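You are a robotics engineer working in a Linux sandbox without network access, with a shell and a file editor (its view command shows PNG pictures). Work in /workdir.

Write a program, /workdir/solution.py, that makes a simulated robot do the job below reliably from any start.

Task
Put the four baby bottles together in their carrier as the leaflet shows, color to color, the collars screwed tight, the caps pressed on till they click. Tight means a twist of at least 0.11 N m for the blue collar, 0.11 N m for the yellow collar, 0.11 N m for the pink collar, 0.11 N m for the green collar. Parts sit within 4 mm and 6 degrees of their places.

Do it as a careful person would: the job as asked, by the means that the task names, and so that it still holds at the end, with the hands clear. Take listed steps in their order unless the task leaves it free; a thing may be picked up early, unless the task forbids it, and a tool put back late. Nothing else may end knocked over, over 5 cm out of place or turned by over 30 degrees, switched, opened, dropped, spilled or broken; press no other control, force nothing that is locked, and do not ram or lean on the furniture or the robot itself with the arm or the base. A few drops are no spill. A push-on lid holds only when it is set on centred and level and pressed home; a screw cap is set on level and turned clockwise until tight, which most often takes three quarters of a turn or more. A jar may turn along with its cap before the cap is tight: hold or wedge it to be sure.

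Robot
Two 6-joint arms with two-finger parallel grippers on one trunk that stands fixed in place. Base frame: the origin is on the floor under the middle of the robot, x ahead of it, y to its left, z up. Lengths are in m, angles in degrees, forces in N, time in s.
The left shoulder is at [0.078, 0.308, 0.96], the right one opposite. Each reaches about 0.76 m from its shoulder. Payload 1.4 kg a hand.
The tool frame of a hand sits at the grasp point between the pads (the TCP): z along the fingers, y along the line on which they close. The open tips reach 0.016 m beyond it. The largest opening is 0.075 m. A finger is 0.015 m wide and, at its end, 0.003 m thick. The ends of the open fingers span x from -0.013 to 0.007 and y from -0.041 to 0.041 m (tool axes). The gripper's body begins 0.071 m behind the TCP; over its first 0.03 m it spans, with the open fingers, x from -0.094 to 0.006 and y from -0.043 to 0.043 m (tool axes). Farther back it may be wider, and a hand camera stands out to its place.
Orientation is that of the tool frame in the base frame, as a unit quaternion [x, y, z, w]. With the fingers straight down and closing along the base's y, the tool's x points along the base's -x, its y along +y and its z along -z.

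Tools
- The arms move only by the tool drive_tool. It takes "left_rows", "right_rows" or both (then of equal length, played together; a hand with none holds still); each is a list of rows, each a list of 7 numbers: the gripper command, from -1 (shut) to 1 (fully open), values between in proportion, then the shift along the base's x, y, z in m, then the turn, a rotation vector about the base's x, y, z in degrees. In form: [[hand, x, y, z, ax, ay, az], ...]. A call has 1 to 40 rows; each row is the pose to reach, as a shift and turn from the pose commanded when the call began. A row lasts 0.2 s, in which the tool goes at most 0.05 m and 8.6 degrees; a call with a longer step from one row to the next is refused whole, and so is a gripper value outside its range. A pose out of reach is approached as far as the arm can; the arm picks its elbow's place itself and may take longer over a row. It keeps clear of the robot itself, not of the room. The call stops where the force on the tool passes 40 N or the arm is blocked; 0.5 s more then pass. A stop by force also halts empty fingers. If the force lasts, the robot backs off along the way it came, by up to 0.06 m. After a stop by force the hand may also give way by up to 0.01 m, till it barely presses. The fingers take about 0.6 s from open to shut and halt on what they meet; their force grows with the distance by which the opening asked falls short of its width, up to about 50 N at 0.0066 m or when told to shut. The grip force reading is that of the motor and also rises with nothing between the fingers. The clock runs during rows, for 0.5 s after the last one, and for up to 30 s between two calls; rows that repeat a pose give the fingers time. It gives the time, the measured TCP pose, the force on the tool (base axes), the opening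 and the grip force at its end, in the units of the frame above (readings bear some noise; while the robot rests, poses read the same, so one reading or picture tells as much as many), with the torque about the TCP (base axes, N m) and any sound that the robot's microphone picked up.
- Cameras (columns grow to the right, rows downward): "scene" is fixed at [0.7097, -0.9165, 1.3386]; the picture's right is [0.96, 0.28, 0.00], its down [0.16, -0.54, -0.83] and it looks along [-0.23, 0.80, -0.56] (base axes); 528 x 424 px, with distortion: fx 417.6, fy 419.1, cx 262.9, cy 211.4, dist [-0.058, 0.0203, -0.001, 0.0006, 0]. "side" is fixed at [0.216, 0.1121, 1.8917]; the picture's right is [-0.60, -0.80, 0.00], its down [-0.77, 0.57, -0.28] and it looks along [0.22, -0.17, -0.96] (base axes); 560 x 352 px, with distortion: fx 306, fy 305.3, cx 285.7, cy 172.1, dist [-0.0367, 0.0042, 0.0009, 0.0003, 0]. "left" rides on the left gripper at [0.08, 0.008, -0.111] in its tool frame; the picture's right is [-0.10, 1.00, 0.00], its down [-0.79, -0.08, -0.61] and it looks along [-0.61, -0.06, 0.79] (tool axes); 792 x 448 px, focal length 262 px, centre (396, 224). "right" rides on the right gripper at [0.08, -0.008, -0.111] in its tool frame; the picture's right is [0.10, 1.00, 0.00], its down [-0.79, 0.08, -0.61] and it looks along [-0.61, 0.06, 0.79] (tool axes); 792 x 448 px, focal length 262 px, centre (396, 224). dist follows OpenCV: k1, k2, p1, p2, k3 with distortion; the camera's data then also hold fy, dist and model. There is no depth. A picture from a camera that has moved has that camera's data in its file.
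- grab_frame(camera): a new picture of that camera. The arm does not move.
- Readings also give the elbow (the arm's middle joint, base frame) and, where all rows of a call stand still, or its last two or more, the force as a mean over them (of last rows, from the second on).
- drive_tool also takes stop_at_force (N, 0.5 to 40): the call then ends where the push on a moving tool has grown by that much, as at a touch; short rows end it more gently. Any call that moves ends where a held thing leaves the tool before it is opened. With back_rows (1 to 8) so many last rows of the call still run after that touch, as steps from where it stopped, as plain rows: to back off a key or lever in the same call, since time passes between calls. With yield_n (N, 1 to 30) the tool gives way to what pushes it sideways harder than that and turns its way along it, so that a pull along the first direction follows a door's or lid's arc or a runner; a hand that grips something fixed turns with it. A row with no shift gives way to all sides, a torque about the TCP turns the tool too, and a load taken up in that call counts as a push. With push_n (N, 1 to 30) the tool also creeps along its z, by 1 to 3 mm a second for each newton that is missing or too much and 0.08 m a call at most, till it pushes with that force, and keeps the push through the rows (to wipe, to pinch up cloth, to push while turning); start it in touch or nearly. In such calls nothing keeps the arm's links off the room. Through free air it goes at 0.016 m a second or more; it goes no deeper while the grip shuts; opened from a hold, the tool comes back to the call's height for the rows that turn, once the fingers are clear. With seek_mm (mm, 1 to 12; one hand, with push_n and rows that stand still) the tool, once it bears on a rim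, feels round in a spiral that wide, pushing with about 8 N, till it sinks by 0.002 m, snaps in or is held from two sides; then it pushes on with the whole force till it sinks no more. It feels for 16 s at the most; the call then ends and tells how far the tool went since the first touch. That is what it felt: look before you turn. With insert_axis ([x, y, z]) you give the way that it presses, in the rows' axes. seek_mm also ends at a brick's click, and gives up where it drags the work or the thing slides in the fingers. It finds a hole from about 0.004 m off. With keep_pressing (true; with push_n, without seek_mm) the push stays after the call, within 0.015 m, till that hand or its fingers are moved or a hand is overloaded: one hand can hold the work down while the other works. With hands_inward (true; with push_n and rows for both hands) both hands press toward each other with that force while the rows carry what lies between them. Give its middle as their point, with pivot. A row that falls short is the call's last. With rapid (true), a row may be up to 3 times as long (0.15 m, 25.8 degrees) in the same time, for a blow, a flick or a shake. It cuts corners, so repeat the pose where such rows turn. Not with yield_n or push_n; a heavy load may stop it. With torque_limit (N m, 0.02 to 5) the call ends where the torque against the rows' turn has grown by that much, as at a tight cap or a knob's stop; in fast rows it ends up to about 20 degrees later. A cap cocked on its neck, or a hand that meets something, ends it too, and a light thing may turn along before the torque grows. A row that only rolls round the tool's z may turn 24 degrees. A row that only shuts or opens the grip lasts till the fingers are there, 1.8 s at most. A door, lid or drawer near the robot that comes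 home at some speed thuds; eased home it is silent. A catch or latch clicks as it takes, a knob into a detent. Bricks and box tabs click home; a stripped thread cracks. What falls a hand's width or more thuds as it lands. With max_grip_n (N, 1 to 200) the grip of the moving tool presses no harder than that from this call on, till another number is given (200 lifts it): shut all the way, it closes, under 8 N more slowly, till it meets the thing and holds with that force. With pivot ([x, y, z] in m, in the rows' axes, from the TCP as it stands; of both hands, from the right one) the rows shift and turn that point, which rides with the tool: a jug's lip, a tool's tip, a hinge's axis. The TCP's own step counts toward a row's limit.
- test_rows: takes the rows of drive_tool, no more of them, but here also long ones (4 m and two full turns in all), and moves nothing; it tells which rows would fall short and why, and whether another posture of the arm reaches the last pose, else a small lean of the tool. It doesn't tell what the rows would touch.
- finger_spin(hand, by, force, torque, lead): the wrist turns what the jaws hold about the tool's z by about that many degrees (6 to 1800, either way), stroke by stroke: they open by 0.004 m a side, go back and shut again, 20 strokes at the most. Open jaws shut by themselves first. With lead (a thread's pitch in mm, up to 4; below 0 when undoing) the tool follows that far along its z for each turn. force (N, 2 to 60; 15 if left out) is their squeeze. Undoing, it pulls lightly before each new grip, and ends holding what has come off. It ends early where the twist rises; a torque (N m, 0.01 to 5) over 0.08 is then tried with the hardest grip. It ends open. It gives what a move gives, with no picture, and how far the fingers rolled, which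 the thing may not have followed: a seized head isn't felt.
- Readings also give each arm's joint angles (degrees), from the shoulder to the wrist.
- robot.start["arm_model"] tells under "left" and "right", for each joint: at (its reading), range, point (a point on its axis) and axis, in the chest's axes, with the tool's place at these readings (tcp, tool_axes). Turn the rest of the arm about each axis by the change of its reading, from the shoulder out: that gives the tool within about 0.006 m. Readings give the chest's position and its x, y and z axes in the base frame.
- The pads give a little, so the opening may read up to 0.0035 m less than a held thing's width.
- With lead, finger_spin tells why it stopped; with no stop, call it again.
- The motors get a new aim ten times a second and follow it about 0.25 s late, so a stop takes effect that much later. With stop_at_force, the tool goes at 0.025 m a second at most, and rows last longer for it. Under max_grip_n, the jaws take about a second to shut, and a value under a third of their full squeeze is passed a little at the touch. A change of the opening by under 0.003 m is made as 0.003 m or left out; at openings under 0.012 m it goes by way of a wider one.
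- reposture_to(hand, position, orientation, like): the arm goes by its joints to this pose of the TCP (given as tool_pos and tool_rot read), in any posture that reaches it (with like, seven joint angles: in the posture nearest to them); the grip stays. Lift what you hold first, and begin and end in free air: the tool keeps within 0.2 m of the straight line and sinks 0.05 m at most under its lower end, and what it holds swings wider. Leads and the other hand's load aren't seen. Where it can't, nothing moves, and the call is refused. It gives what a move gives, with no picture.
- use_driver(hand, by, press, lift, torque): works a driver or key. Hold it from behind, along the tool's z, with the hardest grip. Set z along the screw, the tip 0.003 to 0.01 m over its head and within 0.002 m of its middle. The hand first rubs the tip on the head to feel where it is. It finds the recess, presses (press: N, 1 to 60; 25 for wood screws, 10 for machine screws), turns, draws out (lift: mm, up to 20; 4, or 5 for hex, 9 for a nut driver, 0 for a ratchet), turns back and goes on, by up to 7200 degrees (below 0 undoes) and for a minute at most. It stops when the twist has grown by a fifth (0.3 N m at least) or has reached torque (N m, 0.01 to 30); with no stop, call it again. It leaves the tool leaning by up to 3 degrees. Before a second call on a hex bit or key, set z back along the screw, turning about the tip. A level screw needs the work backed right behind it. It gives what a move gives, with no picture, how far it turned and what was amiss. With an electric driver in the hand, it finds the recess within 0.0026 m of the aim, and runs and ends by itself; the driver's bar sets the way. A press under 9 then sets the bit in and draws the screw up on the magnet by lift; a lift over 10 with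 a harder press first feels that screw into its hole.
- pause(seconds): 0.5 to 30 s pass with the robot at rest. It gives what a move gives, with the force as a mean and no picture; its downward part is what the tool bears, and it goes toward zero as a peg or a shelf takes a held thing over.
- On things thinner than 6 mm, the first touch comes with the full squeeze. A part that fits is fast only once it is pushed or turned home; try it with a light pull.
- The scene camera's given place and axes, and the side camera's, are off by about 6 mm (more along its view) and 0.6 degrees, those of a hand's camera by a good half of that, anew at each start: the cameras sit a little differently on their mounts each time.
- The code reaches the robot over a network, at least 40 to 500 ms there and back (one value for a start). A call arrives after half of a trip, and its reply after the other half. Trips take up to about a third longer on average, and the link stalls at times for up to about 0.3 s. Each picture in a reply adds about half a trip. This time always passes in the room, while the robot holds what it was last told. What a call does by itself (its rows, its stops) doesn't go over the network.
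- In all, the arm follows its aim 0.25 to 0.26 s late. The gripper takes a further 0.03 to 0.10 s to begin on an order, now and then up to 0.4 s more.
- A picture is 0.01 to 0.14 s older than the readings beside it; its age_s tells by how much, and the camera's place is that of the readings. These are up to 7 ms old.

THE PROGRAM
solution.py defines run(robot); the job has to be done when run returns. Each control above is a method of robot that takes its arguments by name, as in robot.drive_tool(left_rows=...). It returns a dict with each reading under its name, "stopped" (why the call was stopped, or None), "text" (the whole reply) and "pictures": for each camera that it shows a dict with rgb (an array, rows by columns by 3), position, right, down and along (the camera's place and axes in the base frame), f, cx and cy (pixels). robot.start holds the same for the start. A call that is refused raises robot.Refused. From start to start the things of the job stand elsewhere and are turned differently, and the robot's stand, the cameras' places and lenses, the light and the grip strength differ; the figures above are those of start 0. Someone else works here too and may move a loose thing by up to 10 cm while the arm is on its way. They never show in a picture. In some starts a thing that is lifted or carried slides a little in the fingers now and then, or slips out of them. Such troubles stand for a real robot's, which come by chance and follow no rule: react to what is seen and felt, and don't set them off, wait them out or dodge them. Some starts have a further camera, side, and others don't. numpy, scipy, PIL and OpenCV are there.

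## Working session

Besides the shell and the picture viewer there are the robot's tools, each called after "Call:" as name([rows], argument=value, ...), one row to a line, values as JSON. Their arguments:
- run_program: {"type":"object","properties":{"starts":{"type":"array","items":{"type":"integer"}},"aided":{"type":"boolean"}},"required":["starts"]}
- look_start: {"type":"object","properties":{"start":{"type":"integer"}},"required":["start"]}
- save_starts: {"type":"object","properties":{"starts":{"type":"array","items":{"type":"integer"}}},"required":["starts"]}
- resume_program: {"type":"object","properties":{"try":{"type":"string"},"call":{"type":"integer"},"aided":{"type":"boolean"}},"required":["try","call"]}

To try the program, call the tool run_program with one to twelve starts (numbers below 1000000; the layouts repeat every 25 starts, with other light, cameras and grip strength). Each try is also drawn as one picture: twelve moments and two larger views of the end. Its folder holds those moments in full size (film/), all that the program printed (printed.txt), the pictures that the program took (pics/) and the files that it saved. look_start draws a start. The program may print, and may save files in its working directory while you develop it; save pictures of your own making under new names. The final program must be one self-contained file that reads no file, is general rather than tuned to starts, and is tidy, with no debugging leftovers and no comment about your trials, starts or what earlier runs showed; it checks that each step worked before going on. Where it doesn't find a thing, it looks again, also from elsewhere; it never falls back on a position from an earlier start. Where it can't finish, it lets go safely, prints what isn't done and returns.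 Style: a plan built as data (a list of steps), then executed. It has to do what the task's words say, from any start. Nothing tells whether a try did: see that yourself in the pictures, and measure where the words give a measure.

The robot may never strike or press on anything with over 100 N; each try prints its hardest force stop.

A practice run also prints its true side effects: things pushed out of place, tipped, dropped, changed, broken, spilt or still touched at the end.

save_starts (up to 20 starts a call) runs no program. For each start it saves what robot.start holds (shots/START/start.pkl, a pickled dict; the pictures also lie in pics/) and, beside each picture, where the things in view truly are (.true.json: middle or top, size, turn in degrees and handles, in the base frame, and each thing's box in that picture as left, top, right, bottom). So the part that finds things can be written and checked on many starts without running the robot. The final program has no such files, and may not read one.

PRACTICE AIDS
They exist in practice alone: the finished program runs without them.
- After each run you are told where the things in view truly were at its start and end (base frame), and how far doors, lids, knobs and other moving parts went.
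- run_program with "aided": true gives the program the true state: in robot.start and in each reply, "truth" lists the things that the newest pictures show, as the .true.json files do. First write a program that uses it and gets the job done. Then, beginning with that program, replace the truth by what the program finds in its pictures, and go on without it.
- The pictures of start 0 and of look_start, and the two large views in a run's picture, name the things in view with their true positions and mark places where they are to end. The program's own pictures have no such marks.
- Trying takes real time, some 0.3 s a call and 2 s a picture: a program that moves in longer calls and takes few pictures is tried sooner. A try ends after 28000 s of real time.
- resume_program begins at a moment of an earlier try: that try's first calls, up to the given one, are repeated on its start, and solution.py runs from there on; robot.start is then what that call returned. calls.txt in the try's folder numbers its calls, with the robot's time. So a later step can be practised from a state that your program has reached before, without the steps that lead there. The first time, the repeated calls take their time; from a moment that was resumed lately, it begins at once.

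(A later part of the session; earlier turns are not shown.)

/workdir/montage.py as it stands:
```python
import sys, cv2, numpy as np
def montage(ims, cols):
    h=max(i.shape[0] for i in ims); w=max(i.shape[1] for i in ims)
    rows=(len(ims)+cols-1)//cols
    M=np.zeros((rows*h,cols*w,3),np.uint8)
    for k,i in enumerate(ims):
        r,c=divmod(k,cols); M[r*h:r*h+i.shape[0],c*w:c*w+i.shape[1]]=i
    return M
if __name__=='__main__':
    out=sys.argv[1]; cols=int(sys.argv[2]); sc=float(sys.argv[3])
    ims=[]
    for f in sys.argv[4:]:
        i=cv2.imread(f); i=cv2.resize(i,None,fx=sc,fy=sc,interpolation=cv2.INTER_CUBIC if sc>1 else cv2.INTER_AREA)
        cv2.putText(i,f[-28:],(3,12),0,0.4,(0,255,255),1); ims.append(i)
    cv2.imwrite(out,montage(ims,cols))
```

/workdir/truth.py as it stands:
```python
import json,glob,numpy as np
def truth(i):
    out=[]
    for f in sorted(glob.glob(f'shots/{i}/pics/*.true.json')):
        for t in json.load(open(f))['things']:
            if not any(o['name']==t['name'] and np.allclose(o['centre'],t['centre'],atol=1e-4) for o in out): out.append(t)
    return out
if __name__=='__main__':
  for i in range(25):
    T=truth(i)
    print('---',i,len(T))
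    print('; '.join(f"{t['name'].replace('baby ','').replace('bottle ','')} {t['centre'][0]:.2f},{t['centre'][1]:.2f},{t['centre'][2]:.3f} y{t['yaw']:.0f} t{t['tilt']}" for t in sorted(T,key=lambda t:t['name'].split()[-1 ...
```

Call:
run_program(starts=[0], aided=true)

```text
start 0: the program ran to its end; ended at 14 s after 13 calls; force stops 0; side effects: none; picture: runs/003_start0/film.png
truly, at the start (base frame, m): bottle carrier middle [0.528, 0.027, 0.758], turned 11.0 degrees; blue baby bottle middle [0.401, 0.335, 0.808], turned -90.0 degrees; vent tube middle [0.465, 0.266, 0.761], turned 4.0 degrees; bottle nipple middle [0.377, -0.288, 0.77], turned 158.0 degrees; yellow baby bottle middle [0.758, 0.158, 0.767], turned 90.0 degrees; vent tube middle [0.582, 0.162, 0.757], turned 162.0 degrees; bottle nipple middle [0.452, -0.312, 0.77], turned -179.0 degrees; pink baby bottle middle [0.52, 0.466, 0.767], turned 179.0 degrees; vent tube middle [0.424, 0.177, 0.759], turned -161.0 degrees; bottle nipple middle [0.53, -0.257, 0.77], turned 77.0 degrees; green baby bottle middle [0.537, 0.277, 0.808], turned -91.0 degrees; vent tube middle [0.357, 0.256, 0.756], turned -156.0 degrees; bottle nipple middle [0.644, -0.176, 0.761], turned 90.0 degrees; blue collar middle [0.557, -0.343, 0.758], turned -174.0 degrees; blue bottle cap middle [0.479, -0.451, 0.774], turned 92.0 degrees; yellow collar middle [0.396, -0.372, 0.758], turned 92.0 degrees
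truly, at the end (base frame, m): bottle carrier middle [0.528, 0.027, 0.758], turned 11.0 degrees; blue baby bottle middle [0.401, 0.335, 0.808], turned -90.0 degrees; vent tube middle [0.465, 0.266, 0.761], turned 4.0 degrees; bottle nipple middle [0.377, -0.288, 0.77], turned 158.0 degrees; yellow baby bottle middle [0.758, 0.158, 0.767], turned 90.0 degrees; vent tube middle [0.582, 0.162, 0.757], turned 162.0 degrees; bottle nipple middle [0.452, -0.312, 0.77], turned -179.0 degrees; pink baby bottle middle [0.52, 0.466, 0.767], turned 179.0 degrees; vent tube middle [0.424, 0.177, 0.759], turned -161.0 degrees; bottle nipple middle [0.53, -0.257, 0.77], turned 77.0 degrees; green baby bottle middle [0.537, 0.277, 0.808], turned -91.0 degrees; vent tube middle [0.357, 0.256, 0.756], turned -156.0 degrees; bottle nipple middle [0.644, -0.176, 0.761], turned 90.0 degrees; blue collar middle [0.557, -0.343, 0.758], turned -174.0 degrees; blue bottle cap middle [0.479, -0.451, 0.774], turned 92.0 degrees; yellow collar middle [0.396, -0.372, 0.758], turned 92.0 degrees
ow': [0.132, -0.3112, 1.2189], 'chest position': [-0.0001, 0.0, 0.9597], 'chest axes': [[1.0, 0.0, 0.0], [0.0, 1.0, 0.0], [0.0, 0.0, 1.0]], 'truth': [{'name': 'bottle carrier', 'centre': [0.528, 0.027, 0.758], 'size': [0.33, 0.09, 0.036], 'yaw': 11.0, 'tilt': 0, 'foot_top_z': [0.74, 0.776]}, {'name': 'blue baby bottle', 'centre': [0.401, 0.335, 0.808], 'size': [0.052, 0.053, 0.118], 'yaw': -90.0, 'tilt': 0, 'foot_top_z': [0.749, 0.867]}, {'name': 'vent tube', 'centre': [0.465, 0.266, 0.761], 'size': [0.036, 0.036, 0.114], 'yaw': 4.0, 'tilt': 82, 'foot_top_z': [0.728, 0.794]}, {'name': 'bottle nipple', 'centre': [0.377, -0.288, 0.77], 'size': [0.035, 0.035, 0.042], 'yaw': 158.0, 'tilt': 0, 'foot_top_z': [0.749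, 0.791]}, {'name': 'yellow baby bottle', 'centre': [0.758, 0.158, 0.767], 'size': [0.052, 0.053, 0.118], 'yaw': 90.0, 'tilt': 90, 'foot_top_z': [0.738, 0.795]}, {'name': 'vent tube', 'centre': [0.582, 0.162, 0.757], 'size': [0.036, 0.036, 0.114], 'yaw': 162.0, 'tilt': 77, 'foot_top_z': [0.724, 0.79]}, {'name': 'bottle nipple', 'centre': [0.452, -0.312, 0.77], 'size': [0.035, 0.035, 0.042], 'yaw': -179.0, 'tilt': 0, 'foot_top_z': [0.749, 0.791]}, {'name': 'pink baby bottle', 'centre': [0.52, 0.466, 0.767], 'size': [0.052, 0.053, 0.118], 'yaw': 179.0, 'tilt': 90, 'foot_top_z': [0.732, 0.801]}, {'name': 'vent tube', 'centre': [0.424, 0.177, 0.759], 'size': [0.036, 0.036, 0.114], 'yaw': -161.0, 'tilt': 80, 'foot_top_z': [0.728, 0.79]}, {'name': 'bottle nipple', 'centre': [0.53, -0.257, 0.77], 'size': [0.035, 0.035, 0.042], 'yaw': 77.0, 'tilt': 0, 'foot_top_z': [0.749, 0.791]}, {'name': 'green baby bottle', 'centre': [0.537, 0.277, 0.808], 'size': [0.052, 0.053, 0.118], 'yaw': -91.0, 'tilt': 0, 'foot_top_z': [0.749, 0.867]}, {'name': 'vent tube', 'centre': [0.357, 0.256, 0.756], 'size': [0.036, 0.036, 0.114], 'yaw': -156.0, 'tilt': 87, 'foot_top_z': [0.735, 0.777]}, {'name': 'bottle nipple', 'centre': [0.644, -0.176, 0.761], 'size': [0.035, 0.035, 0.042], 'yaw': 90.0, 'tilt': 0, 'foot_top_z': [0.74, 0.782]}, {'name': 'blue collar', 'centre': [0.557, -0.343, 0.758], 'size': [0.048, 0.049, 0.019], 'yaw': -174.0, 'tilt': 0, 'foot_top_z': [0.749, 0.768]}, {'name': 'blue bottle cap', 'centre': [0.479, -0.451, 0.774], 'size': [0.047, 0.048, 0.05], 'yaw': 92.0, 'tilt': 0, 'foot_top_z': [0.749, 0.799]}, {'name': 'yellow collar', 'centre': [0.396, -0.372, 0.758], 'size': [0.048, 0.049, 0.019], 'yaw': 92.0, 'tilt': 0, 'foot_top_z': [0.749, 0.768]}], 'pictures': {}}
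```

```bash
cd /workdir; ls runs/003_start0 runs/003_start0/pics; cut -c1-900 runs/003_start0/printed.txt | grep -v -E '^(chest|right_|left_elbow|left_moment|left_gr)' | head -70; cat runs/003_start0/calls.txt | cut -c1-200
```

```text
runs/003_start0:
calls.txt
film
film.png
pics
printed.txt
solution.py

runs/003_start0/pics:
000_left.json
000_left.png
000_right.json
000_right.png
000_scene.json
000_scene.png
000_side.json
000_side.png
003_left.json
003_left.png
006_left.json
006_left.png
008_left.json
008_left.png
010_left.json
010_left.png
013_right.json
013_right.png
3.13.15 (main, Aug  5 2026, 12:25:43) [GCC 15.3.0] 2 ['Refused', 'start']
0.9943852424621582 time_s: 1.6
left_tool_pos: [0.2847, 0.4278, 1.029]
left_tool_rot: [-0.003, 1.0, 0.007, 0.001]
left_ft_force: [-2.4, -1.7, -2.5]
left_joint angles: [-25.1, 6.1, 0.0, 87.0, 86.5, 90.7, -24.8]
left joints allow a turn about the tool's z of: [90.0, -150.0]
1.0062377452850342 [0.55, 0.12, 1.02] [ 0.2    0.902 -0.083  0.374] time_s: 3.1
left_tool_pos: [0.546, 0.1204, 1.0218]
left_tool_rot: [0.204, 0.901, -0.082, 0.374]
left_ft_force: [-6.1, 1.7, -2.7]
left_joint angles: [19.4, 24.2, 0.0, 74.5, 36.4, 86.0, -4.4]
1.4274921417236328 taken ['stopped', 'text', 'taken', 'truth', 'pictures']
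0.9106004238128662 [0.66, 0.05, 1.0] [ 0.187  0.845 -0.108  0.488] time_s: 5.1
left_tool_pos: [0.6559, 0.0536, 0.9988]
left_tool_rot: [0.19, 0.849, -0.105, 0.481]
left_ft_force: [-8.3, 3.3, -2.5]
left_joint angles: [21.9, 46.0, 0.0, 53.9, 21.1, 87.3, -1.9]
1.4996888637542725 taken ['stopped', 'text', 'taken', 'truth', 'pictures']
0.8426170349121094 [0.66, 0.05, 0.95] [ 0.187  0.845 -0.108  0.488] time_s: 6.9
left_tool_pos: [0.6607, 0.0503, 0.9608]
left_tool_rot: [0.191, 0.842, -0.109, 0.492]
left_ft_force: [1.8, 0.3, 2.4]
left_joint angles: [22.0, 46.7, 0.0, 62.5, 10.3, 87.3, -1.9]
1.0276377201080322 taken ['stopped', 'text', 'taken', 'truth', 'pictures']
0.9651000499725342 [0.45, 0.25, 0.95] [0.    0.966 0.    0.259] time_s: 9.1
left_tool_pos: [0.4541, 0.2477, 0.9486]
left_tool_rot: [0.007, 0.965, -0.001, 0.263]
left_ft_force: [4.2, -0.8, -0.3]
left_joint angles: [8.5, 10.0, 0.0, 103.3, 36.5, 94.0, 6.6]
1.3091707229614258 taken ['stopped', 'text', 'taken', 'truth', 'pictures']
0.9966318607330322 [0.45, -0.35, 0.9] [0.    0.966 0.    0.259] time_s: 11.2
left_tool_pos: [0.4537, 0.2487, 0.9478]
left_tool_rot: [0.005, 0.965, 0.0, 0.261]
left_ft_force: [2.7, -0.8, 0.9]
left_joint angles: [8.4, 10.0, 0.0, 103.4, 36.5, 94.0, 6.6]
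1.5153608322143555 taken ['stopped', 'text', 'taken', 'truth', 'pictures']
{'stopped': None, 'text': "left hand would fall short: row 1 (row 1: the arm can't take that pose from this posture; short by 0.224 m and 0.0 degrees; no clear posture reaches the last pose from here)", 'left hand would fall short': "row 1 (row 1: the arm can't take that pose from this posture; short by 0.224 m and 0.0 degrees; no clear posture reaches the last pose from here)", 'truth': [{'name': 'bottle carrier', 'centre': [0.528, 0.027, 0.758], 'size': [0.33, 0.09, 0.036], 'yaw': 11.0, 'tilt': 0, 'foot_top_z': [0.74, 0.776]}, {'name': 'blue baby bottle', 'centre': [0.401, 0.335, 0.808], 'size': [0.052, 0.053, 0.118], 'yaw': -90.0, 'tilt': 0, 'foot_top_z': [0.749, 0.867]}, {'name': 'vent tube', 'centre': [0.465, 0.266, 0.761], 'size': [0.036, 0.036, 0.114], 'yaw': 4.0, 'tilt': 82, 'foot_top_z': [0.728, 0.794]}, {'name': 'bottle nipple', 'centre': [0.377, -0.288, 0.77], 'size': [0.035, 
{'stopped': None, 'text': 'time_s: 13.8\nleft_tool_pos: [0.4536, 0.2486, 0.9477]\nleft_tool_rot: [0.005, 0.965, 0.0, 0.261]\nleft_ft_force: [2.8, 0.1, 0.8]\nleft_mean force: [2.98, -0.56, 0.28]\nleft_moment: [-0.01, -0.05, -0.06]\nleft_gripper_width: 0.075\nleft_grasp_force: 0.1\nleft_joint angles: [8.4, 10.0, 0.0, 103.4, 36.5, 94.0, 6.6]\nleft_elbow: [0.1251, 0.2901, 1.2199]\nright_tool_pos: [0.4521, -0.3516, 0.9075]\nright_tool_rot: [-0.002, 0.964, -0.003, 0.265]\nright_ft_force: [0.0, -0.1, 2.0]\nright_mean force: [0.27, -0.48, 2.11]\nright_moment: [-0.03, 0.03, -0.01]\nright_gripper_width: 0.075\nright_grasp_force: 0.0\nright_joint angles: [-8.3, 11.5, 0.0, 111.2, 26.8, 86.0, -7.6]\nright_elbow: [0.132, -0.3112, 1.2189]\nchest position: [-0.0001, 0.0, 0.9597]\nchest axes: [[1.0, 0.0, 0.0], [0.0, 1.0, 0.0], [0.0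, 0.0, 1.0]]', 'time_s': 13.8, 'left_tool_pos': [0.4536, 0.2486, 0.9477], 
1 1.6 s drive_tool
2 3.1 s reposture_to
3 3.5 s grab_frame
4 5.1 s reposture_to
5 5.5 s grab_frame
6 6.9 s reposture_to
7 7.3 s grab_frame
8 9.1 s reposture_to
9 9.5 s grab_frame
10 11.2 s reposture_to
11 11.7 s grab_frame
12 12.3 s test_rows
13 13.8 s pause
```

```bash
cd /workdir; python3 - <<'E'
import cv2
from montage import montage
d='runs/003_start0/pics/'
ims=[cv2.rotate(cv2.imread(d+f),cv2.ROTATE_180) for f in ['003_left.png','006_left.png','008_left.png','010_left.png','013_right.png']]
cv2.imwrite('tmp/a.png',montage(ims,2))
E
```

```text
(no output)
```

View /workdir/tmp/a.png

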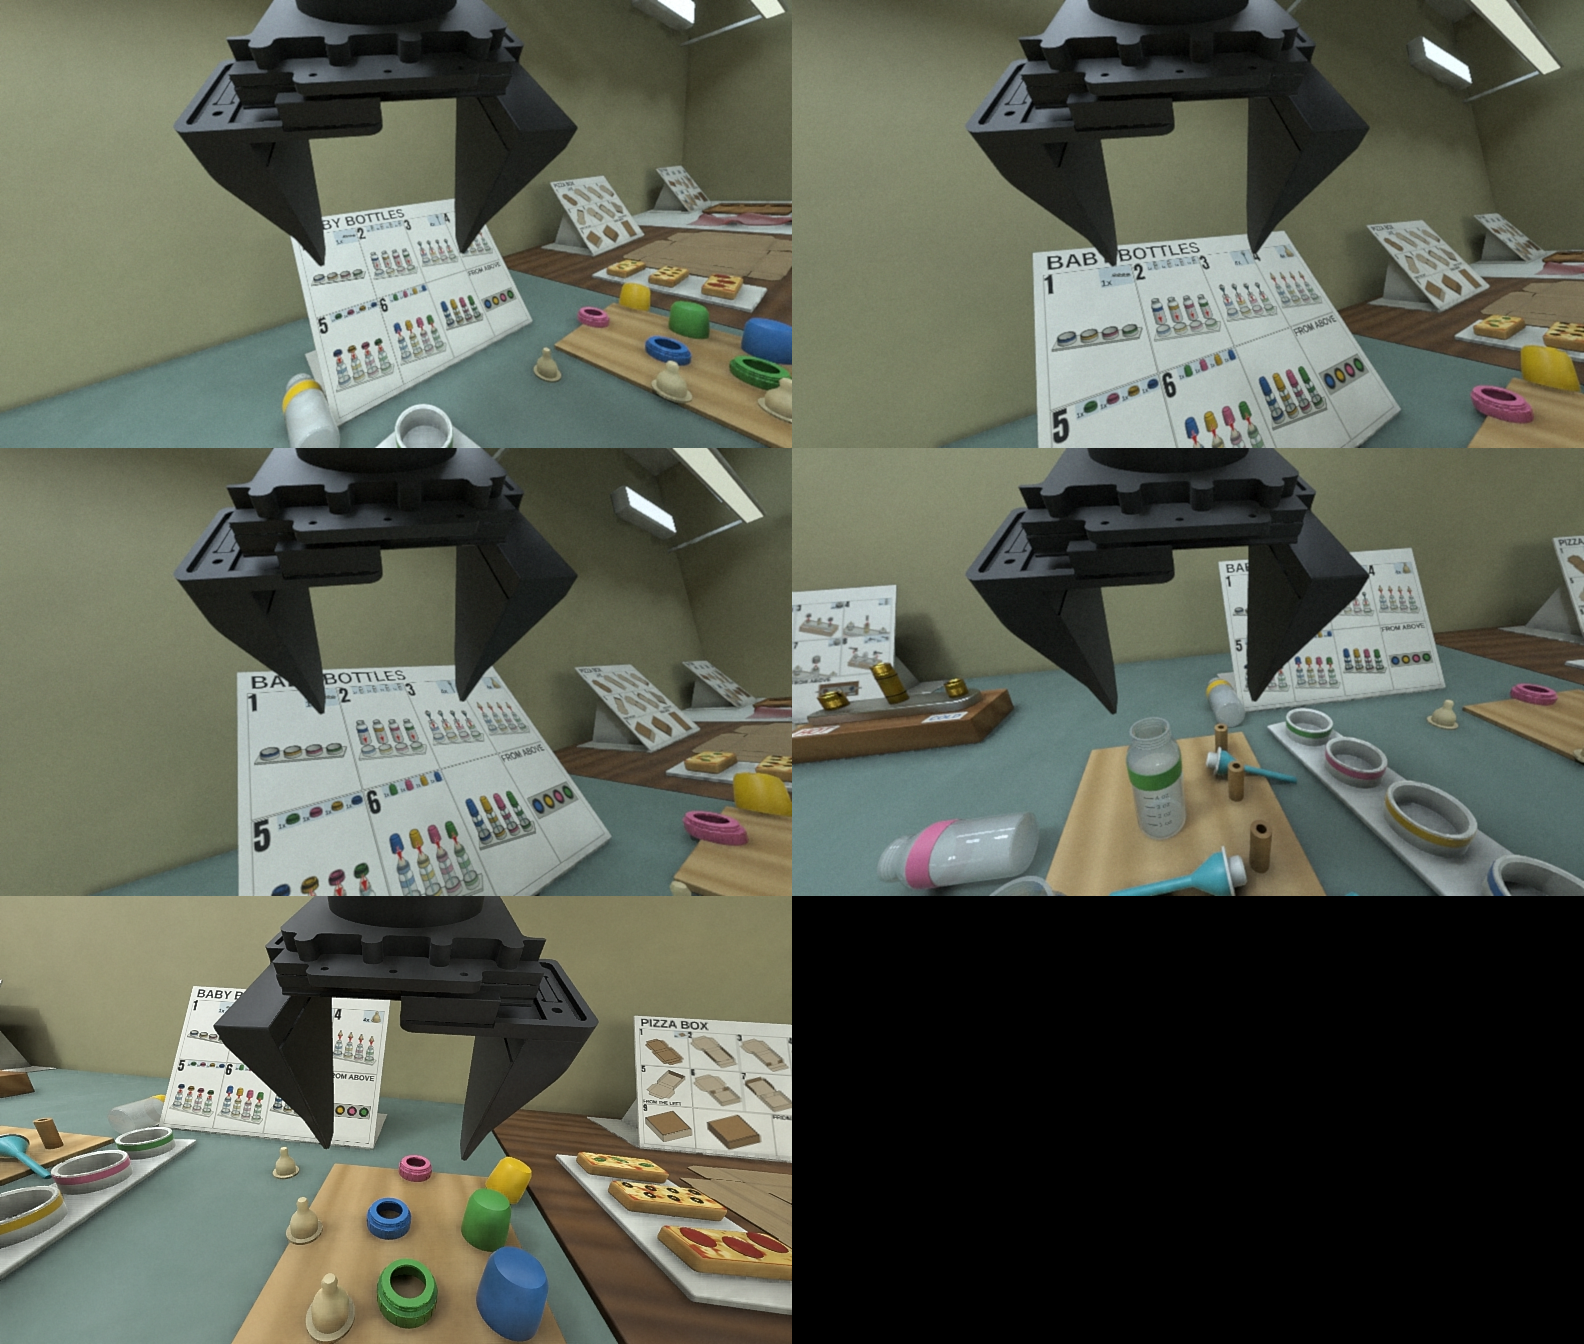

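```bash
cd /workdir
cat > solution.py <<'E'
import numpy as np, time, sys, os, pickle
from scipy.spatial.transform import Rotation as Ro
def run(robot):
    log=[]
    def pose(h,p,pitch,yaw,roll=0):
        R=Ro.from_euler('z',yaw,degrees=True)*Ro.from_euler('y',-pitch,degrees=True)*Ro.from_quat([0,1,0,0])*Ro.from_euler('z',roll,degrees=True)
        try:
            r=robot.reposture_to(hand=h,position=list(p),orientation=list(R.as_quat()))
        except robot.Refused as e:
            print('refused',p,pitch,yaw,roll,e); return
        r=robot.pause(seconds=0.5)
        g=robot.grab_frame(camera=h)
        r['pic']=g['pictures'][h]; r['hand']=h; r['cmd']=(p,R.as_quat()); log.append(r)
        print(len(log)-1,h,p,pitch,yaw,roll,r[h+'_tool_pos'],r[h+'_joint angles'])
    pose('left',[0.55,0.12,1.02],35,-25)
    pose('left',[0.70,0.03,0.93],35,-20)
    pose('left',[0.70,-0.03,0.88],35,-20)
    pose('left',[0.55,0.05,0.95],20,-25)
    pose('left',[0.50,0.02,0.80],10,-30)
    pose('left',[0.45,0.02,0.80],0,-30)
    pose('left',[0.43,0.15,0.93],0,-30)
    pose('left',[0.44,0.17,0.80],0,-30)
    pose('left',[0.42,0.15,0.80],0,60)
    pose('left',[0.42,0.2,0.95],0,60)
    pose('left',[0.40,0.335,0.89],0,0)
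    pose('left',[0.48,0.28,0.89],10,0)
    pose('left',[0.50,0.46,0.89],0,20)
    pose('left',[0.51,0.46,0.82],0,20)
    pose('left',[0.40,0.3,1.0],0,0)
    pose('left',[0.40,0.3,1.0],0,-80)
    pose('left',[0.40,0.3,1.0],0,80)
    pose('left',[0.30,0.3,0.97],0,0)
    pose('left',[0.5,0.3,1.1],20,0)
    pose('right',[0.40,-0.35,1.0],0,0)
    pose('right',[0.40,-0.35,1.0],0,80)
    pose('right',[0.40,-0.35,1.0],0,-80)
    pose('right',[0.40,-0.35,0.9],0,0)
    pose('right',[0.40,-0.37,0.81],0,0)
    pose('right',[0.45,-0.31,0.81],0,0)
    pose('right',[0.47,-0.44,0.83],0,0)
    pose('right',[0.45,-0.38,0.84],25,0)
    pose('right',[0.5,-0.3,1.1],20,0)
    pose('right',[0.45,-0.1,0.95],10,25)
    pose('right',[0.45,0.0,0.85],10,35)
    pickle.dump(log,open('log.pkl','wb'))
E
```

```text
(no output)
```

Call:
run_program(starts=[0])

```text
start 0: the program ran to its end; ended at 89 s after 78 calls; force stops 0; side effects: bottle vent3 on the floor; picture: runs/004_start0/film.png
truly, at the start (base frame, m): bottle carrier middle [0.528, 0.027, 0.758], turned 11.0 degrees; blue baby bottle middle [0.401, 0.335, 0.808], turned -90.0 degrees; vent tube middle [0.465, 0.266, 0.761], turned 4.0 degrees; bottle nipple middle [0.377, -0.288, 0.77], turned 158.0 degrees; yellow baby bottle middle [0.758, 0.158, 0.767], turned 90.0 degrees; vent tube middle [0.582, 0.162, 0.757], turned 162.0 degrees; bottle nipple middle [0.452, -0.312, 0.77], turned -179.0 degrees; pink baby bottle middle [0.52, 0.466, 0.767], turned 179.0 degrees; vent tube middle [0.424, 0.177, 0.759], turned -161.0 degrees; bottle nipple middle [0.53, -0.257, 0.77], turned 77.0 degrees; green baby bottle middle [0.537, 0.277, 0.808], turned -91.0 degrees; vent tube middle [0.357, 0.256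, 0.756], turned -156.0 degrees; bottle nipple middle [0.644, -0.176, 0.761], turned 90.0 degrees; blue collar middle [0.557, -0.343, 0.758], turned -174.0 degrees; blue bottle cap middle [0.479, -0.451, 0.774], turned 92.0 degrees; yellow collar middle [0.396, -0.372, 0.758], turned 92.0 degrees
truly, at the end (base frame, m): bottle carrier middle [0.473, 0.024, 0.758], turned 11.0 degrees; blue baby bottle middle [0.377, 0.307, 0.808], turned -88.0 degrees; vent tube middle [0.449, 0.241, 0.761], turned 6.0 degrees; bottle nipple middle [0.377, -0.288, 0.77], turned 158.0 degrees; yellow baby bottle middle [0.758, 0.158, 0.767], turned 90.0 degrees; vent tube middle [0.566, 0.143, 0.757], turned 165.0 degrees; bottle nipple middle [0.452, -0.312, 0.77], turned -179.0 degrees; pink baby bottle middle [0.52, 0.466, 0.767], turned 179.0 degrees; vent tube middle [0.409, 0.15, 0.759], turned -157.0 degrees; bottle nipple middle [0.53, -0.257, 0.77], turned 77.0 degrees; green baby bottle middle [0.516, 0.256, 0.808], turned -88.0 degrees; vent tube middle [0.02, 0.785, 0.012], turned -156.0 degrees; bottle nipple middle [0.644, -0.176, 0.761], turned 90.0 degrees; blue collar middle [0.557, -0.343, 0.758], turned -174.0 degrees; blue bottle cap middle [0.479, -0.451, 0.774], turned 92.0 degrees; yellow collar middle [0.396, -0.372, 0.758], turned 92.0 degrees
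.5, 0.02, 0.8] 10 -30 0 [0.4993, 0.0196, 0.7992] [32.4, 71.6, 0.0, 32.2, 66.2, 90.1, 2.0]
2 left [0.45, 0.02, 0.8] 0 -30 0 [0.4524, 0.0203, 0.8039] [35.0, 71.7, 0.0, 31.6, 76.0, 90.0, 4.7]
3 left [0.43, 0.15, 0.93] 0 -30 0 [0.432, 0.1498, 0.9292] [22.8, 40.4, 0.0, 61.4, 77.8, 90.2, -6.8]
4 left [0.44, 0.17, 0.8] 0 -30 0 [0.442, 0.1691, 0.8032] [20.1, 46.8, 0.0, 79.6, 53.2, 90.3, -9.7]
5 left [0.42, 0.15, 0.8] 0 60 0 [0.4228, 0.1522, 0.7962] [16.3, 38.3, 0.0, 96.5, 45.0, 90.9, 75.6]
6 left [0.42, 0.2, 0.95] 0 60 0 [0.4206, 0.2014, 0.9481] [9.3, 25.4, 0.0, 80.4, 73.8, 90.8, 69.5]
7 left [0.4, 0.335, 0.89] 0 0 0 [0.4018, 0.3357, 0.8957] [-5.2, 27.0, 0.0, 90.3, 62.2, 90.3, -4.9]
8 left [0.48, 0.28, 0.89] 10 0 0 [0.4765, 0.2794, 0.8926] [2.7, 34.8, 0.0, 78.1, 57.4, 90.3, 2.3]
refused [0.5, 0.46, 0.89] 0 20 0 it found no way there; nothing moved
9 left [0.51, 0.46, 0.82] 0 20 0 [0.5111, 0.4616, 0.8245] [-19.7, 70.3, 0.0, 29.7, 79.3, 90.3, 0.6]
10 left [0.4, 0.3, 1.0] 0 0 0 [0.403, 0.3004, 0.9987] [-0.2, 26.1, 0.0, 67.9, 85.4, 89.7, 0.2]
11 left [0.4, 0.3, 1.0] 0 -80 0 [0.4011, 0.2998, 0.9985] [6.9, 18.6, 0.0, 78.6, 83.4, 89.6, -72.2]
12 left [0.4, 0.3, 1.0] 0 80 0 [0.4006, 0.299, 0.9982] [-7.0, 18.1, 0.0, 79.4, 82.9, 89.9, 72.6]
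13 left [0.3, 0.3, 0.97] 0 0 0 [0.3006, 0.3, 0.9698] [-0.3, 3.2, 0.0, 103.8, 73.5, 89.8, 0.5]
refused [0.5, 0.3, 1.1] 20 0 0 it found no way there; nothing moved
14 right [0.4, -0.35, 1.0] 0 0 0 [0.3992, -0.3502, 1.0015] [-7.4, 26.3, 0.0, 67.1, 86.3, 90.0, -7.8]
15 right [0.4, -0.35, 1.0] 0 80 0 [0.4004, -0.3521, 0.9988] [-1.5, 17.8, 0.0, 79.7, 83.1, 90.0, -80.8]
16 right [0.4, -0.35, 1.0] 0 -80 0 [0.3983, -0.348, 1.0006] [-14.7, 19.2, 0.0, 77.3, 83.2, 90.1, 64.6]
17 right [0.4, -0.35, 0.9] 0 0 0 [0.4014, -0.352, 0.9077] [-7.7, 26.5, 0.0, 88.2, 64.5, 90.0, -7.2]
18 right [0.4, -0.37, 0.81] 0 0 0 [0.4038, -0.3698, 0.8155] [-10.2, 34.6, 0.0, 97.9, 46.9, 90.1, -10.1]
19 right [0.45, -0.31, 0.81] 0 0 0 [0.4507, -0.3109, 0.8133] [-1.4, 43.0, 0.0, 83.9, 52.5, 89.9, -1.9]
20 right [0.47, -0.44, 0.83] 0 0 0 [0.47, -0.442, 0.8334] [-17.4, 51.4, 0.0, 63.9, 64.2, 90.1, -16.9]
21 right [0.45, -0.38, 0.84] 25 0 0 [0.45, -0.3832, 0.8371] [-12.9, 23.2, 0.0, 111.2, 21.7, 84.9, -12.0]
refused [0.5, -0.3, 1.1] 20 0 0 it found no way there; nothing moved
22 right [0.45, -0.1, 0.95] 10 25 0 [0.4489, -0.0991, 0.9526] [27.2, 39.1, 0.0, 57.4, 72.9, 90.1, 1.9]
23 right [0.45, 0.0, 0.85] 10 35 0 [0.4463, -0.0026, 0.8484] [37.5, 56.7, 0.0, 49.7, 64.4, 90.2, 2.3]
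```

```bash
cd /workdir; head -8 runs/004_start0/printed.txt; cat > showlog.py <<'E'
import cv2,pickle,sys
from montage import montage
L=pickle.load(open(sys.argv[1],'rb'))
ims=[]
for k in map(int,sys.argv[3:]):
    i=cv2.rotate(L[k]['pic']['rgb'][...,::-1].copy(),cv2.ROTATE_180); cv2.putText(i,str(k),(5,20),0,0.7,(0,255,255),2); ims.append(i)
cv2.imwrite(sys.argv[2],montage(ims,2))
E
python3 showlog.py runs/004_start0/log.pkl tmp/a.png 0 1 2 4 5 7; python3 showlog.py runs/004_start0/log.pkl tmp/b.png 9 10 14 18 19 21
```

```text
0 left [0.55, 0.12, 1.02] 35 -25 0 [0.5487, 0.1199, 1.0239] [19.8, 36.2, 0.0, 50.9, 57.6, 87.6, -4.7]
refused [0.7, 0.03, 0.93] 35 -20 0 it found no way there; nothing moved
refused [0.7, -0.03, 0.88] 35 -20 0 it found no way there; nothing moved
refused [0.55, 0.05, 0.95] 20 -25 0 it found no way there; nothing moved
1 left [0.5, 0.02, 0.8] 10 -30 0 [0.4993, 0.0196, 0.7992] [32.4, 71.6, 0.0, 32.2, 66.2, 90.1, 2.0]
2 left [0.45, 0.02, 0.8] 0 -30 0 [0.4524, 0.0203, 0.8039] [35.0, 71.7, 0.0, 31.6, 76.0, 90.0, 4.7]
3 left [0.43, 0.15, 0.93] 0 -30 0 [0.432, 0.1498, 0.9292] [22.8, 40.4, 0.0, 61.4, 77.8, 90.2, -6.8]
4 left [0.44, 0.17, 0.8] 0 -30 0 [0.442, 0.1691, 0.8032] [20.1, 46.8, 0.0, 79.6, 53.2, 90.3, -9.7]
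```

View /workdir/tmp/a.png

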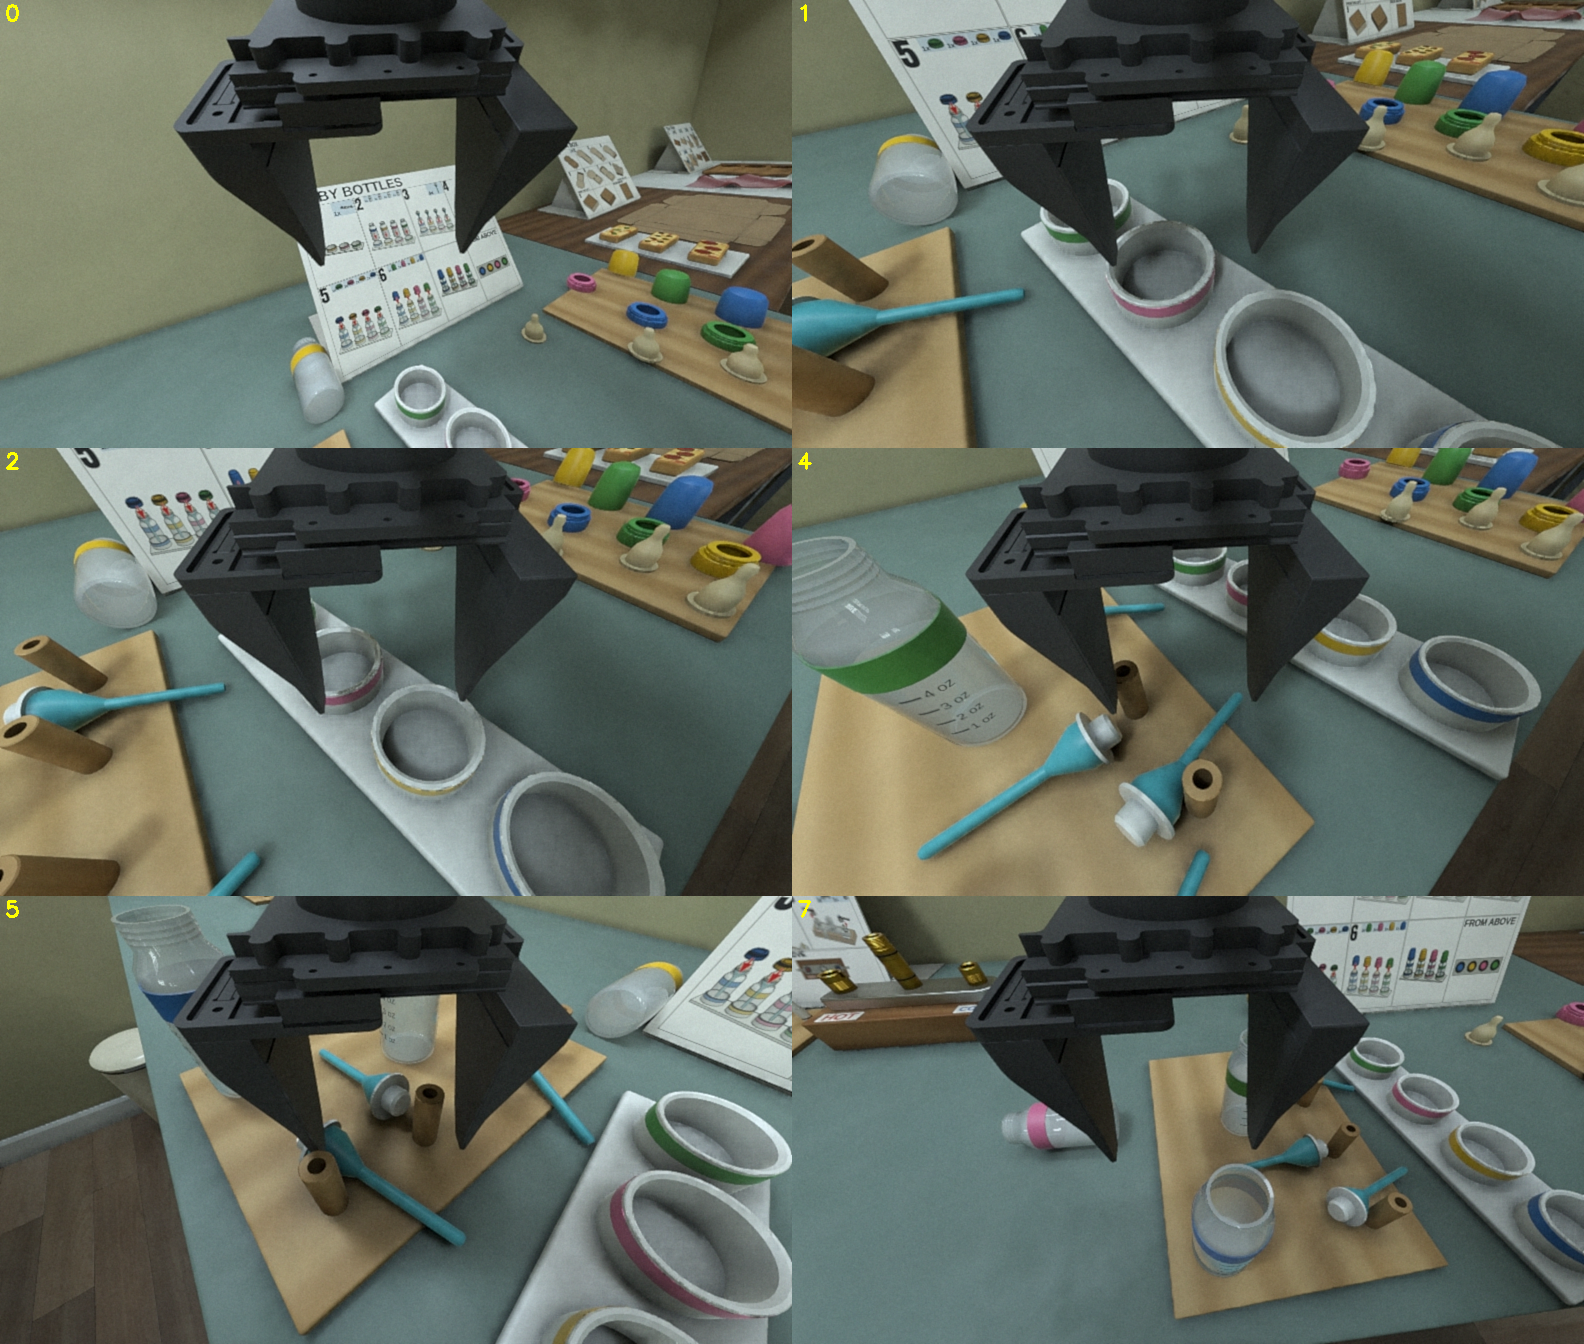

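View /workdir/tmp/b.png

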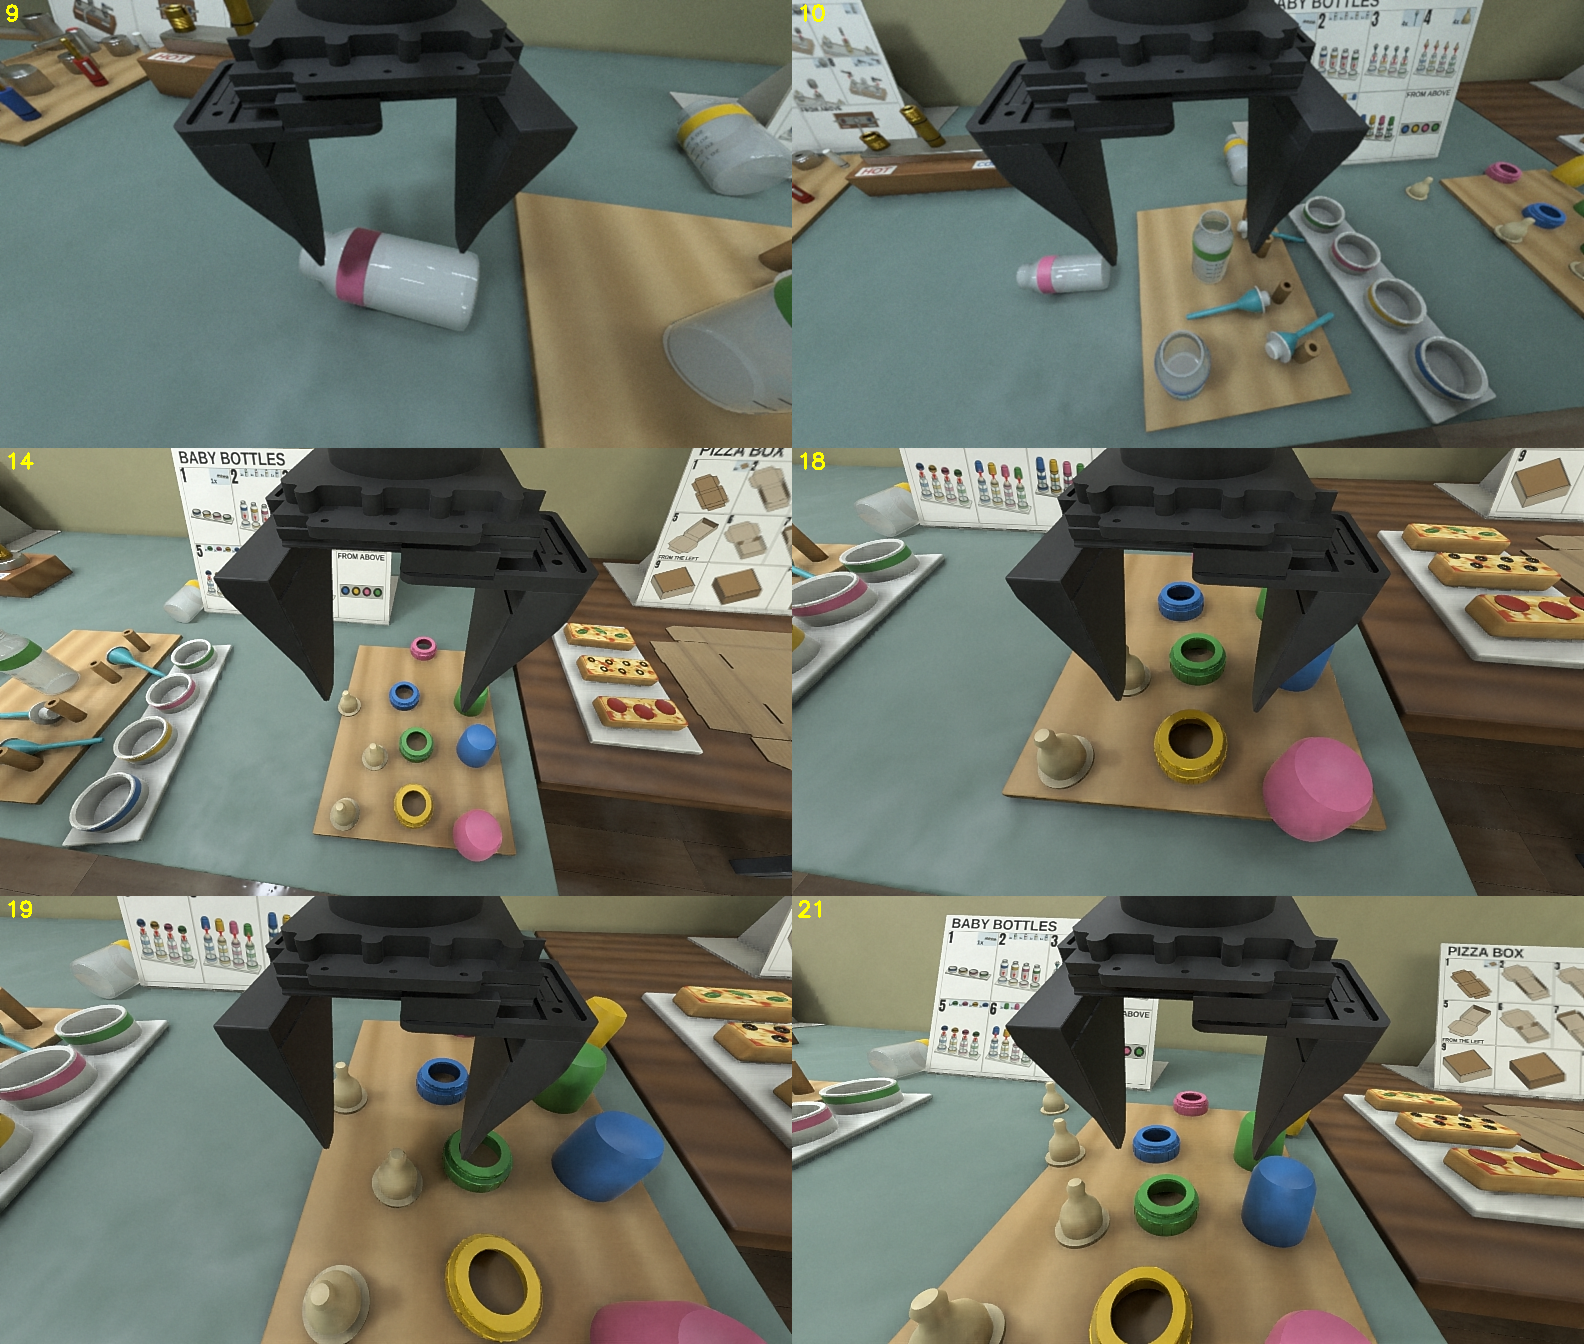

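```bash
cd /workdir
cat > kin.py <<'E'
import numpy as np
from scipy.spatial.transform import Rotation as Ro
SIDE={'left':1.0,'right':-1.0}
LO=np.radians([-148,-88,2,-88,-88,-118.]); HI=np.radians([148,118,175,88,88,118.])
def rx(a): c,s=np.cos(a),np.sin(a); return np.array([[1,0,0],[0,c,-s],[0,s,c]])
def ry(a): c,s=np.cos(a),np.sin(a); return np.array([[c,0,s],[0,1,0],[-s,0,c]])
def rz(a): c,s=np.cos(a),np.sin(a); return np.array([[c,-s,0],[s,c,0],[0,0,1]])
def q_of(hand,j):
    s=-SIDE[hand]
    return np.radians([s*j[0],j[1],j[3],j[4],s*(j[5]-90),s*j[6]])
def fk(hand,q,full=False):
    p=np.array([0.06,0.3*SIDE[hand],0.96]); R=rz(q[0]); P=[p]; A=[R[:,2]]
    p=p+R@[0.02,0,0]; R=R@ry(q[1]); P.append(p); A.append(R[:,1])
    p=p+R@[0,0,0.264]; R=R@ry(q[2]); P.append(p); A.append(R[:,1])
    p=p+R@[-0.06,0,0.245]; R=R@ry(q[3]); P.append(p); A.append(R[:,1])
    p=p+R@[0,0,0.074]; R=R@rx(q[4]); P.append(p); A.append(R[:,0])
    R=R@rz(q[5]); P.append(p); A.append(R[:,2])
    p=p+R@[0.044,0,0.1663]
    return (p,R,np.array(P),np.array(A)) if full else (p,R)
L1=0.264; L2=np.hypot(0.06,0.245); B2=np.arctan2(0.06,0.245)
def ik(hand,p,R,margin=0.0):
    w=p-R@[0.044,0,0.1663]-[0.06,0.3*SIDE[hand],0.96]
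    q1=np.arctan2(w[1],w[0]); M=rz(-q1)@R
    q5=np.arcsin(np.clip(-M[1,2],-1,1)); th=np.arctan2(M[0,2],M[2,2]); q6=np.arctan2(M[1,0],M[1,1])
    if th<-np.pi/4: th+=2*np.pi
    r=np.hypot(w[0],w[1])-0.02-0.074*np.sin(th); z=w[2]-0.074*np.cos(th)
    c=(r*r+z*z-L1*L1-L2*L2)/(2*L1*L2)
    if abs(c)>1: return None
    e=np.arccos(c); q2=np.arctan2(r,z)-np.arctan2(L2*np.sin(e),L1+L2*np.cos(e)); q3=e+B2
    q=np.array([q1,q2,q3,th-q2-q3,q5,q6])
    return q if np.all(q>=LO+margin) and np.all(q<=HI-margin) else None
def ori(pitch,yaw,roll=0):
    return rz(np.radians(yaw))@ry(np.radians(180-pitch))@rz(np.radians(roll))
E
python3 - <<'E'
import pickle
from kin import *
np.set_printoptions(precision=4,suppress=True,linewidth=150)
L=pickle.load(open('runs/004_start0/log.pkl','rb'))
for r in L[::3]:
    h=r['hand']; q=q_of(h,r[h+'_joint angles']); p,R=fk(h,q)
    Rm=Ro.from_quat(r[h+'_tool_rot']).as_matrix(); pm=np.array(r[h+'_tool_pos'])
    c=r['pic']; Rc=np.array([c['right'],c['down'],c['along']]).T
    print(h,(p-pm)*1000,np.degrees(Ro.from_matrix(R@Rm.T).as_rotvec()).round(2),np.degrees(ik(h,pm,Rm)-q).round(2), Rm.T@(c['position']-pm), Ro.from_matrix(Rm.T@Rc).as_rotvec(degrees=True).round(2))
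E
```

```text
left [ 0.0246  0.5753 -0.0063] [0.03 0.03 0.1 ] [-0.05  0.01  0.01 -0.05  0.04  0.03] [ 0.0803  0.0072 -0.1099] [-28.44 -31.34  91.82]
left [ 0.0805  0.0728 -0.1033] [-0.1  -0.06  0.06] [-0.05  0.1  -0.17  0.16 -0.07  0.01] [ 0.0797  0.0073 -0.1097] [-28.48 -31.41  91.78]
left [-0.1769  0.1728  0.444 ] [ 0.03 -0.   -0.05] [-0.01  0.04  0.04 -0.09  0.03 -0.06] [ 0.081   0.0072 -0.1102] [-28.46 -31.39  91.83]
left [-0.0983  0.3175  0.2181] [-0.03 -0.07  0.02] [-0.06  0.17 -0.28  0.17 -0.06 -0.04] [ 0.0803  0.0071 -0.11  ] [-28.46 -31.49  91.73]
left [-0.047   0.2204  0.1152] [-0.02  0.05 -0.01] [-0.04 -0.05  0.09 -0.09 -0.01 -0.05] [ 0.0809  0.0073 -0.1105] [-28.47 -31.38  91.83]
right [ 0.2342 -0.2687 -0.1432] [-0.04 -0.05  0.01] [ 0.02 -0.   -0.03  0.08 -0.04  0.03] [ 0.0794 -0.0084 -0.1105] [-30.55 -27.74  81.09]
right [-0.4742 -0.109  -0.2017] [0.03 0.11 0.01] [ 0.03 -0.04 -0.01 -0.07  0.    0.04] [ 0.0798 -0.007  -0.1106] [-30.62 -27.67  81.16]
right [ 0.2898 -0.3702 -0.2709] [ 0.   -0.03 -0.05] [ 0.05 -0.08  0.03  0.08  0.   -0.01] [ 0.0798 -0.0071 -0.1102] [-30.6  -27.76  81.15]
```

```bash
cd /workdir; cat > body.py <<'E'
import pickle
def run(robot):
    log=[]
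    rng=np.random.default_rng(1)
    for h in ('left','right'):
        s=SIDE[h]; n=0
        home=(robot.start[h+'_tool_pos'],robot.start[h+'_tool_rot'])
        if h=='left':
            robot.reposture_to(hand='right',position=[0.25,-0.45,0.98],orientation=[0,1,0,0])
        while n<22:
            p=np.array([rng.uniform(0.28,0.58),s*rng.uniform(0.0,0.45),rng.uniform(0.95,1.05)])
            az=np.degrees(np.arctan2(p[1]-0.3*s,p[0]-0.06))
            R=ori(rng.uniform(-10,35),az+rng.uniform(-35,35),rng.uniform(-70,70))
            if ik(h,p,R,0.05) is None: continue
            if (R@[-0.61,0,0.79])[2]>-0.55: continue
            try: robot.reposture_to(hand=h,position=list(p),orientation=list(Ro.from_matrix(R).as_quat()))
            except robot.Refused as e: print('refused'); continue
            r=robot.pause(seconds=0.5); r['pic']=robot.grab_frame(camera=h)['pictures'][h]; r['hand']=h; r['cmd']=(p,R); log.append(r); n+=1
        robot.reposture_to(hand=h,position=[0.25,0.45*s,0.98],orientation=[0,1,0,0])
    pickle.dump(log,open('log.pkl','wb'))
E
cat kin.py body.py > solution.py
```

```text
(no output)
```

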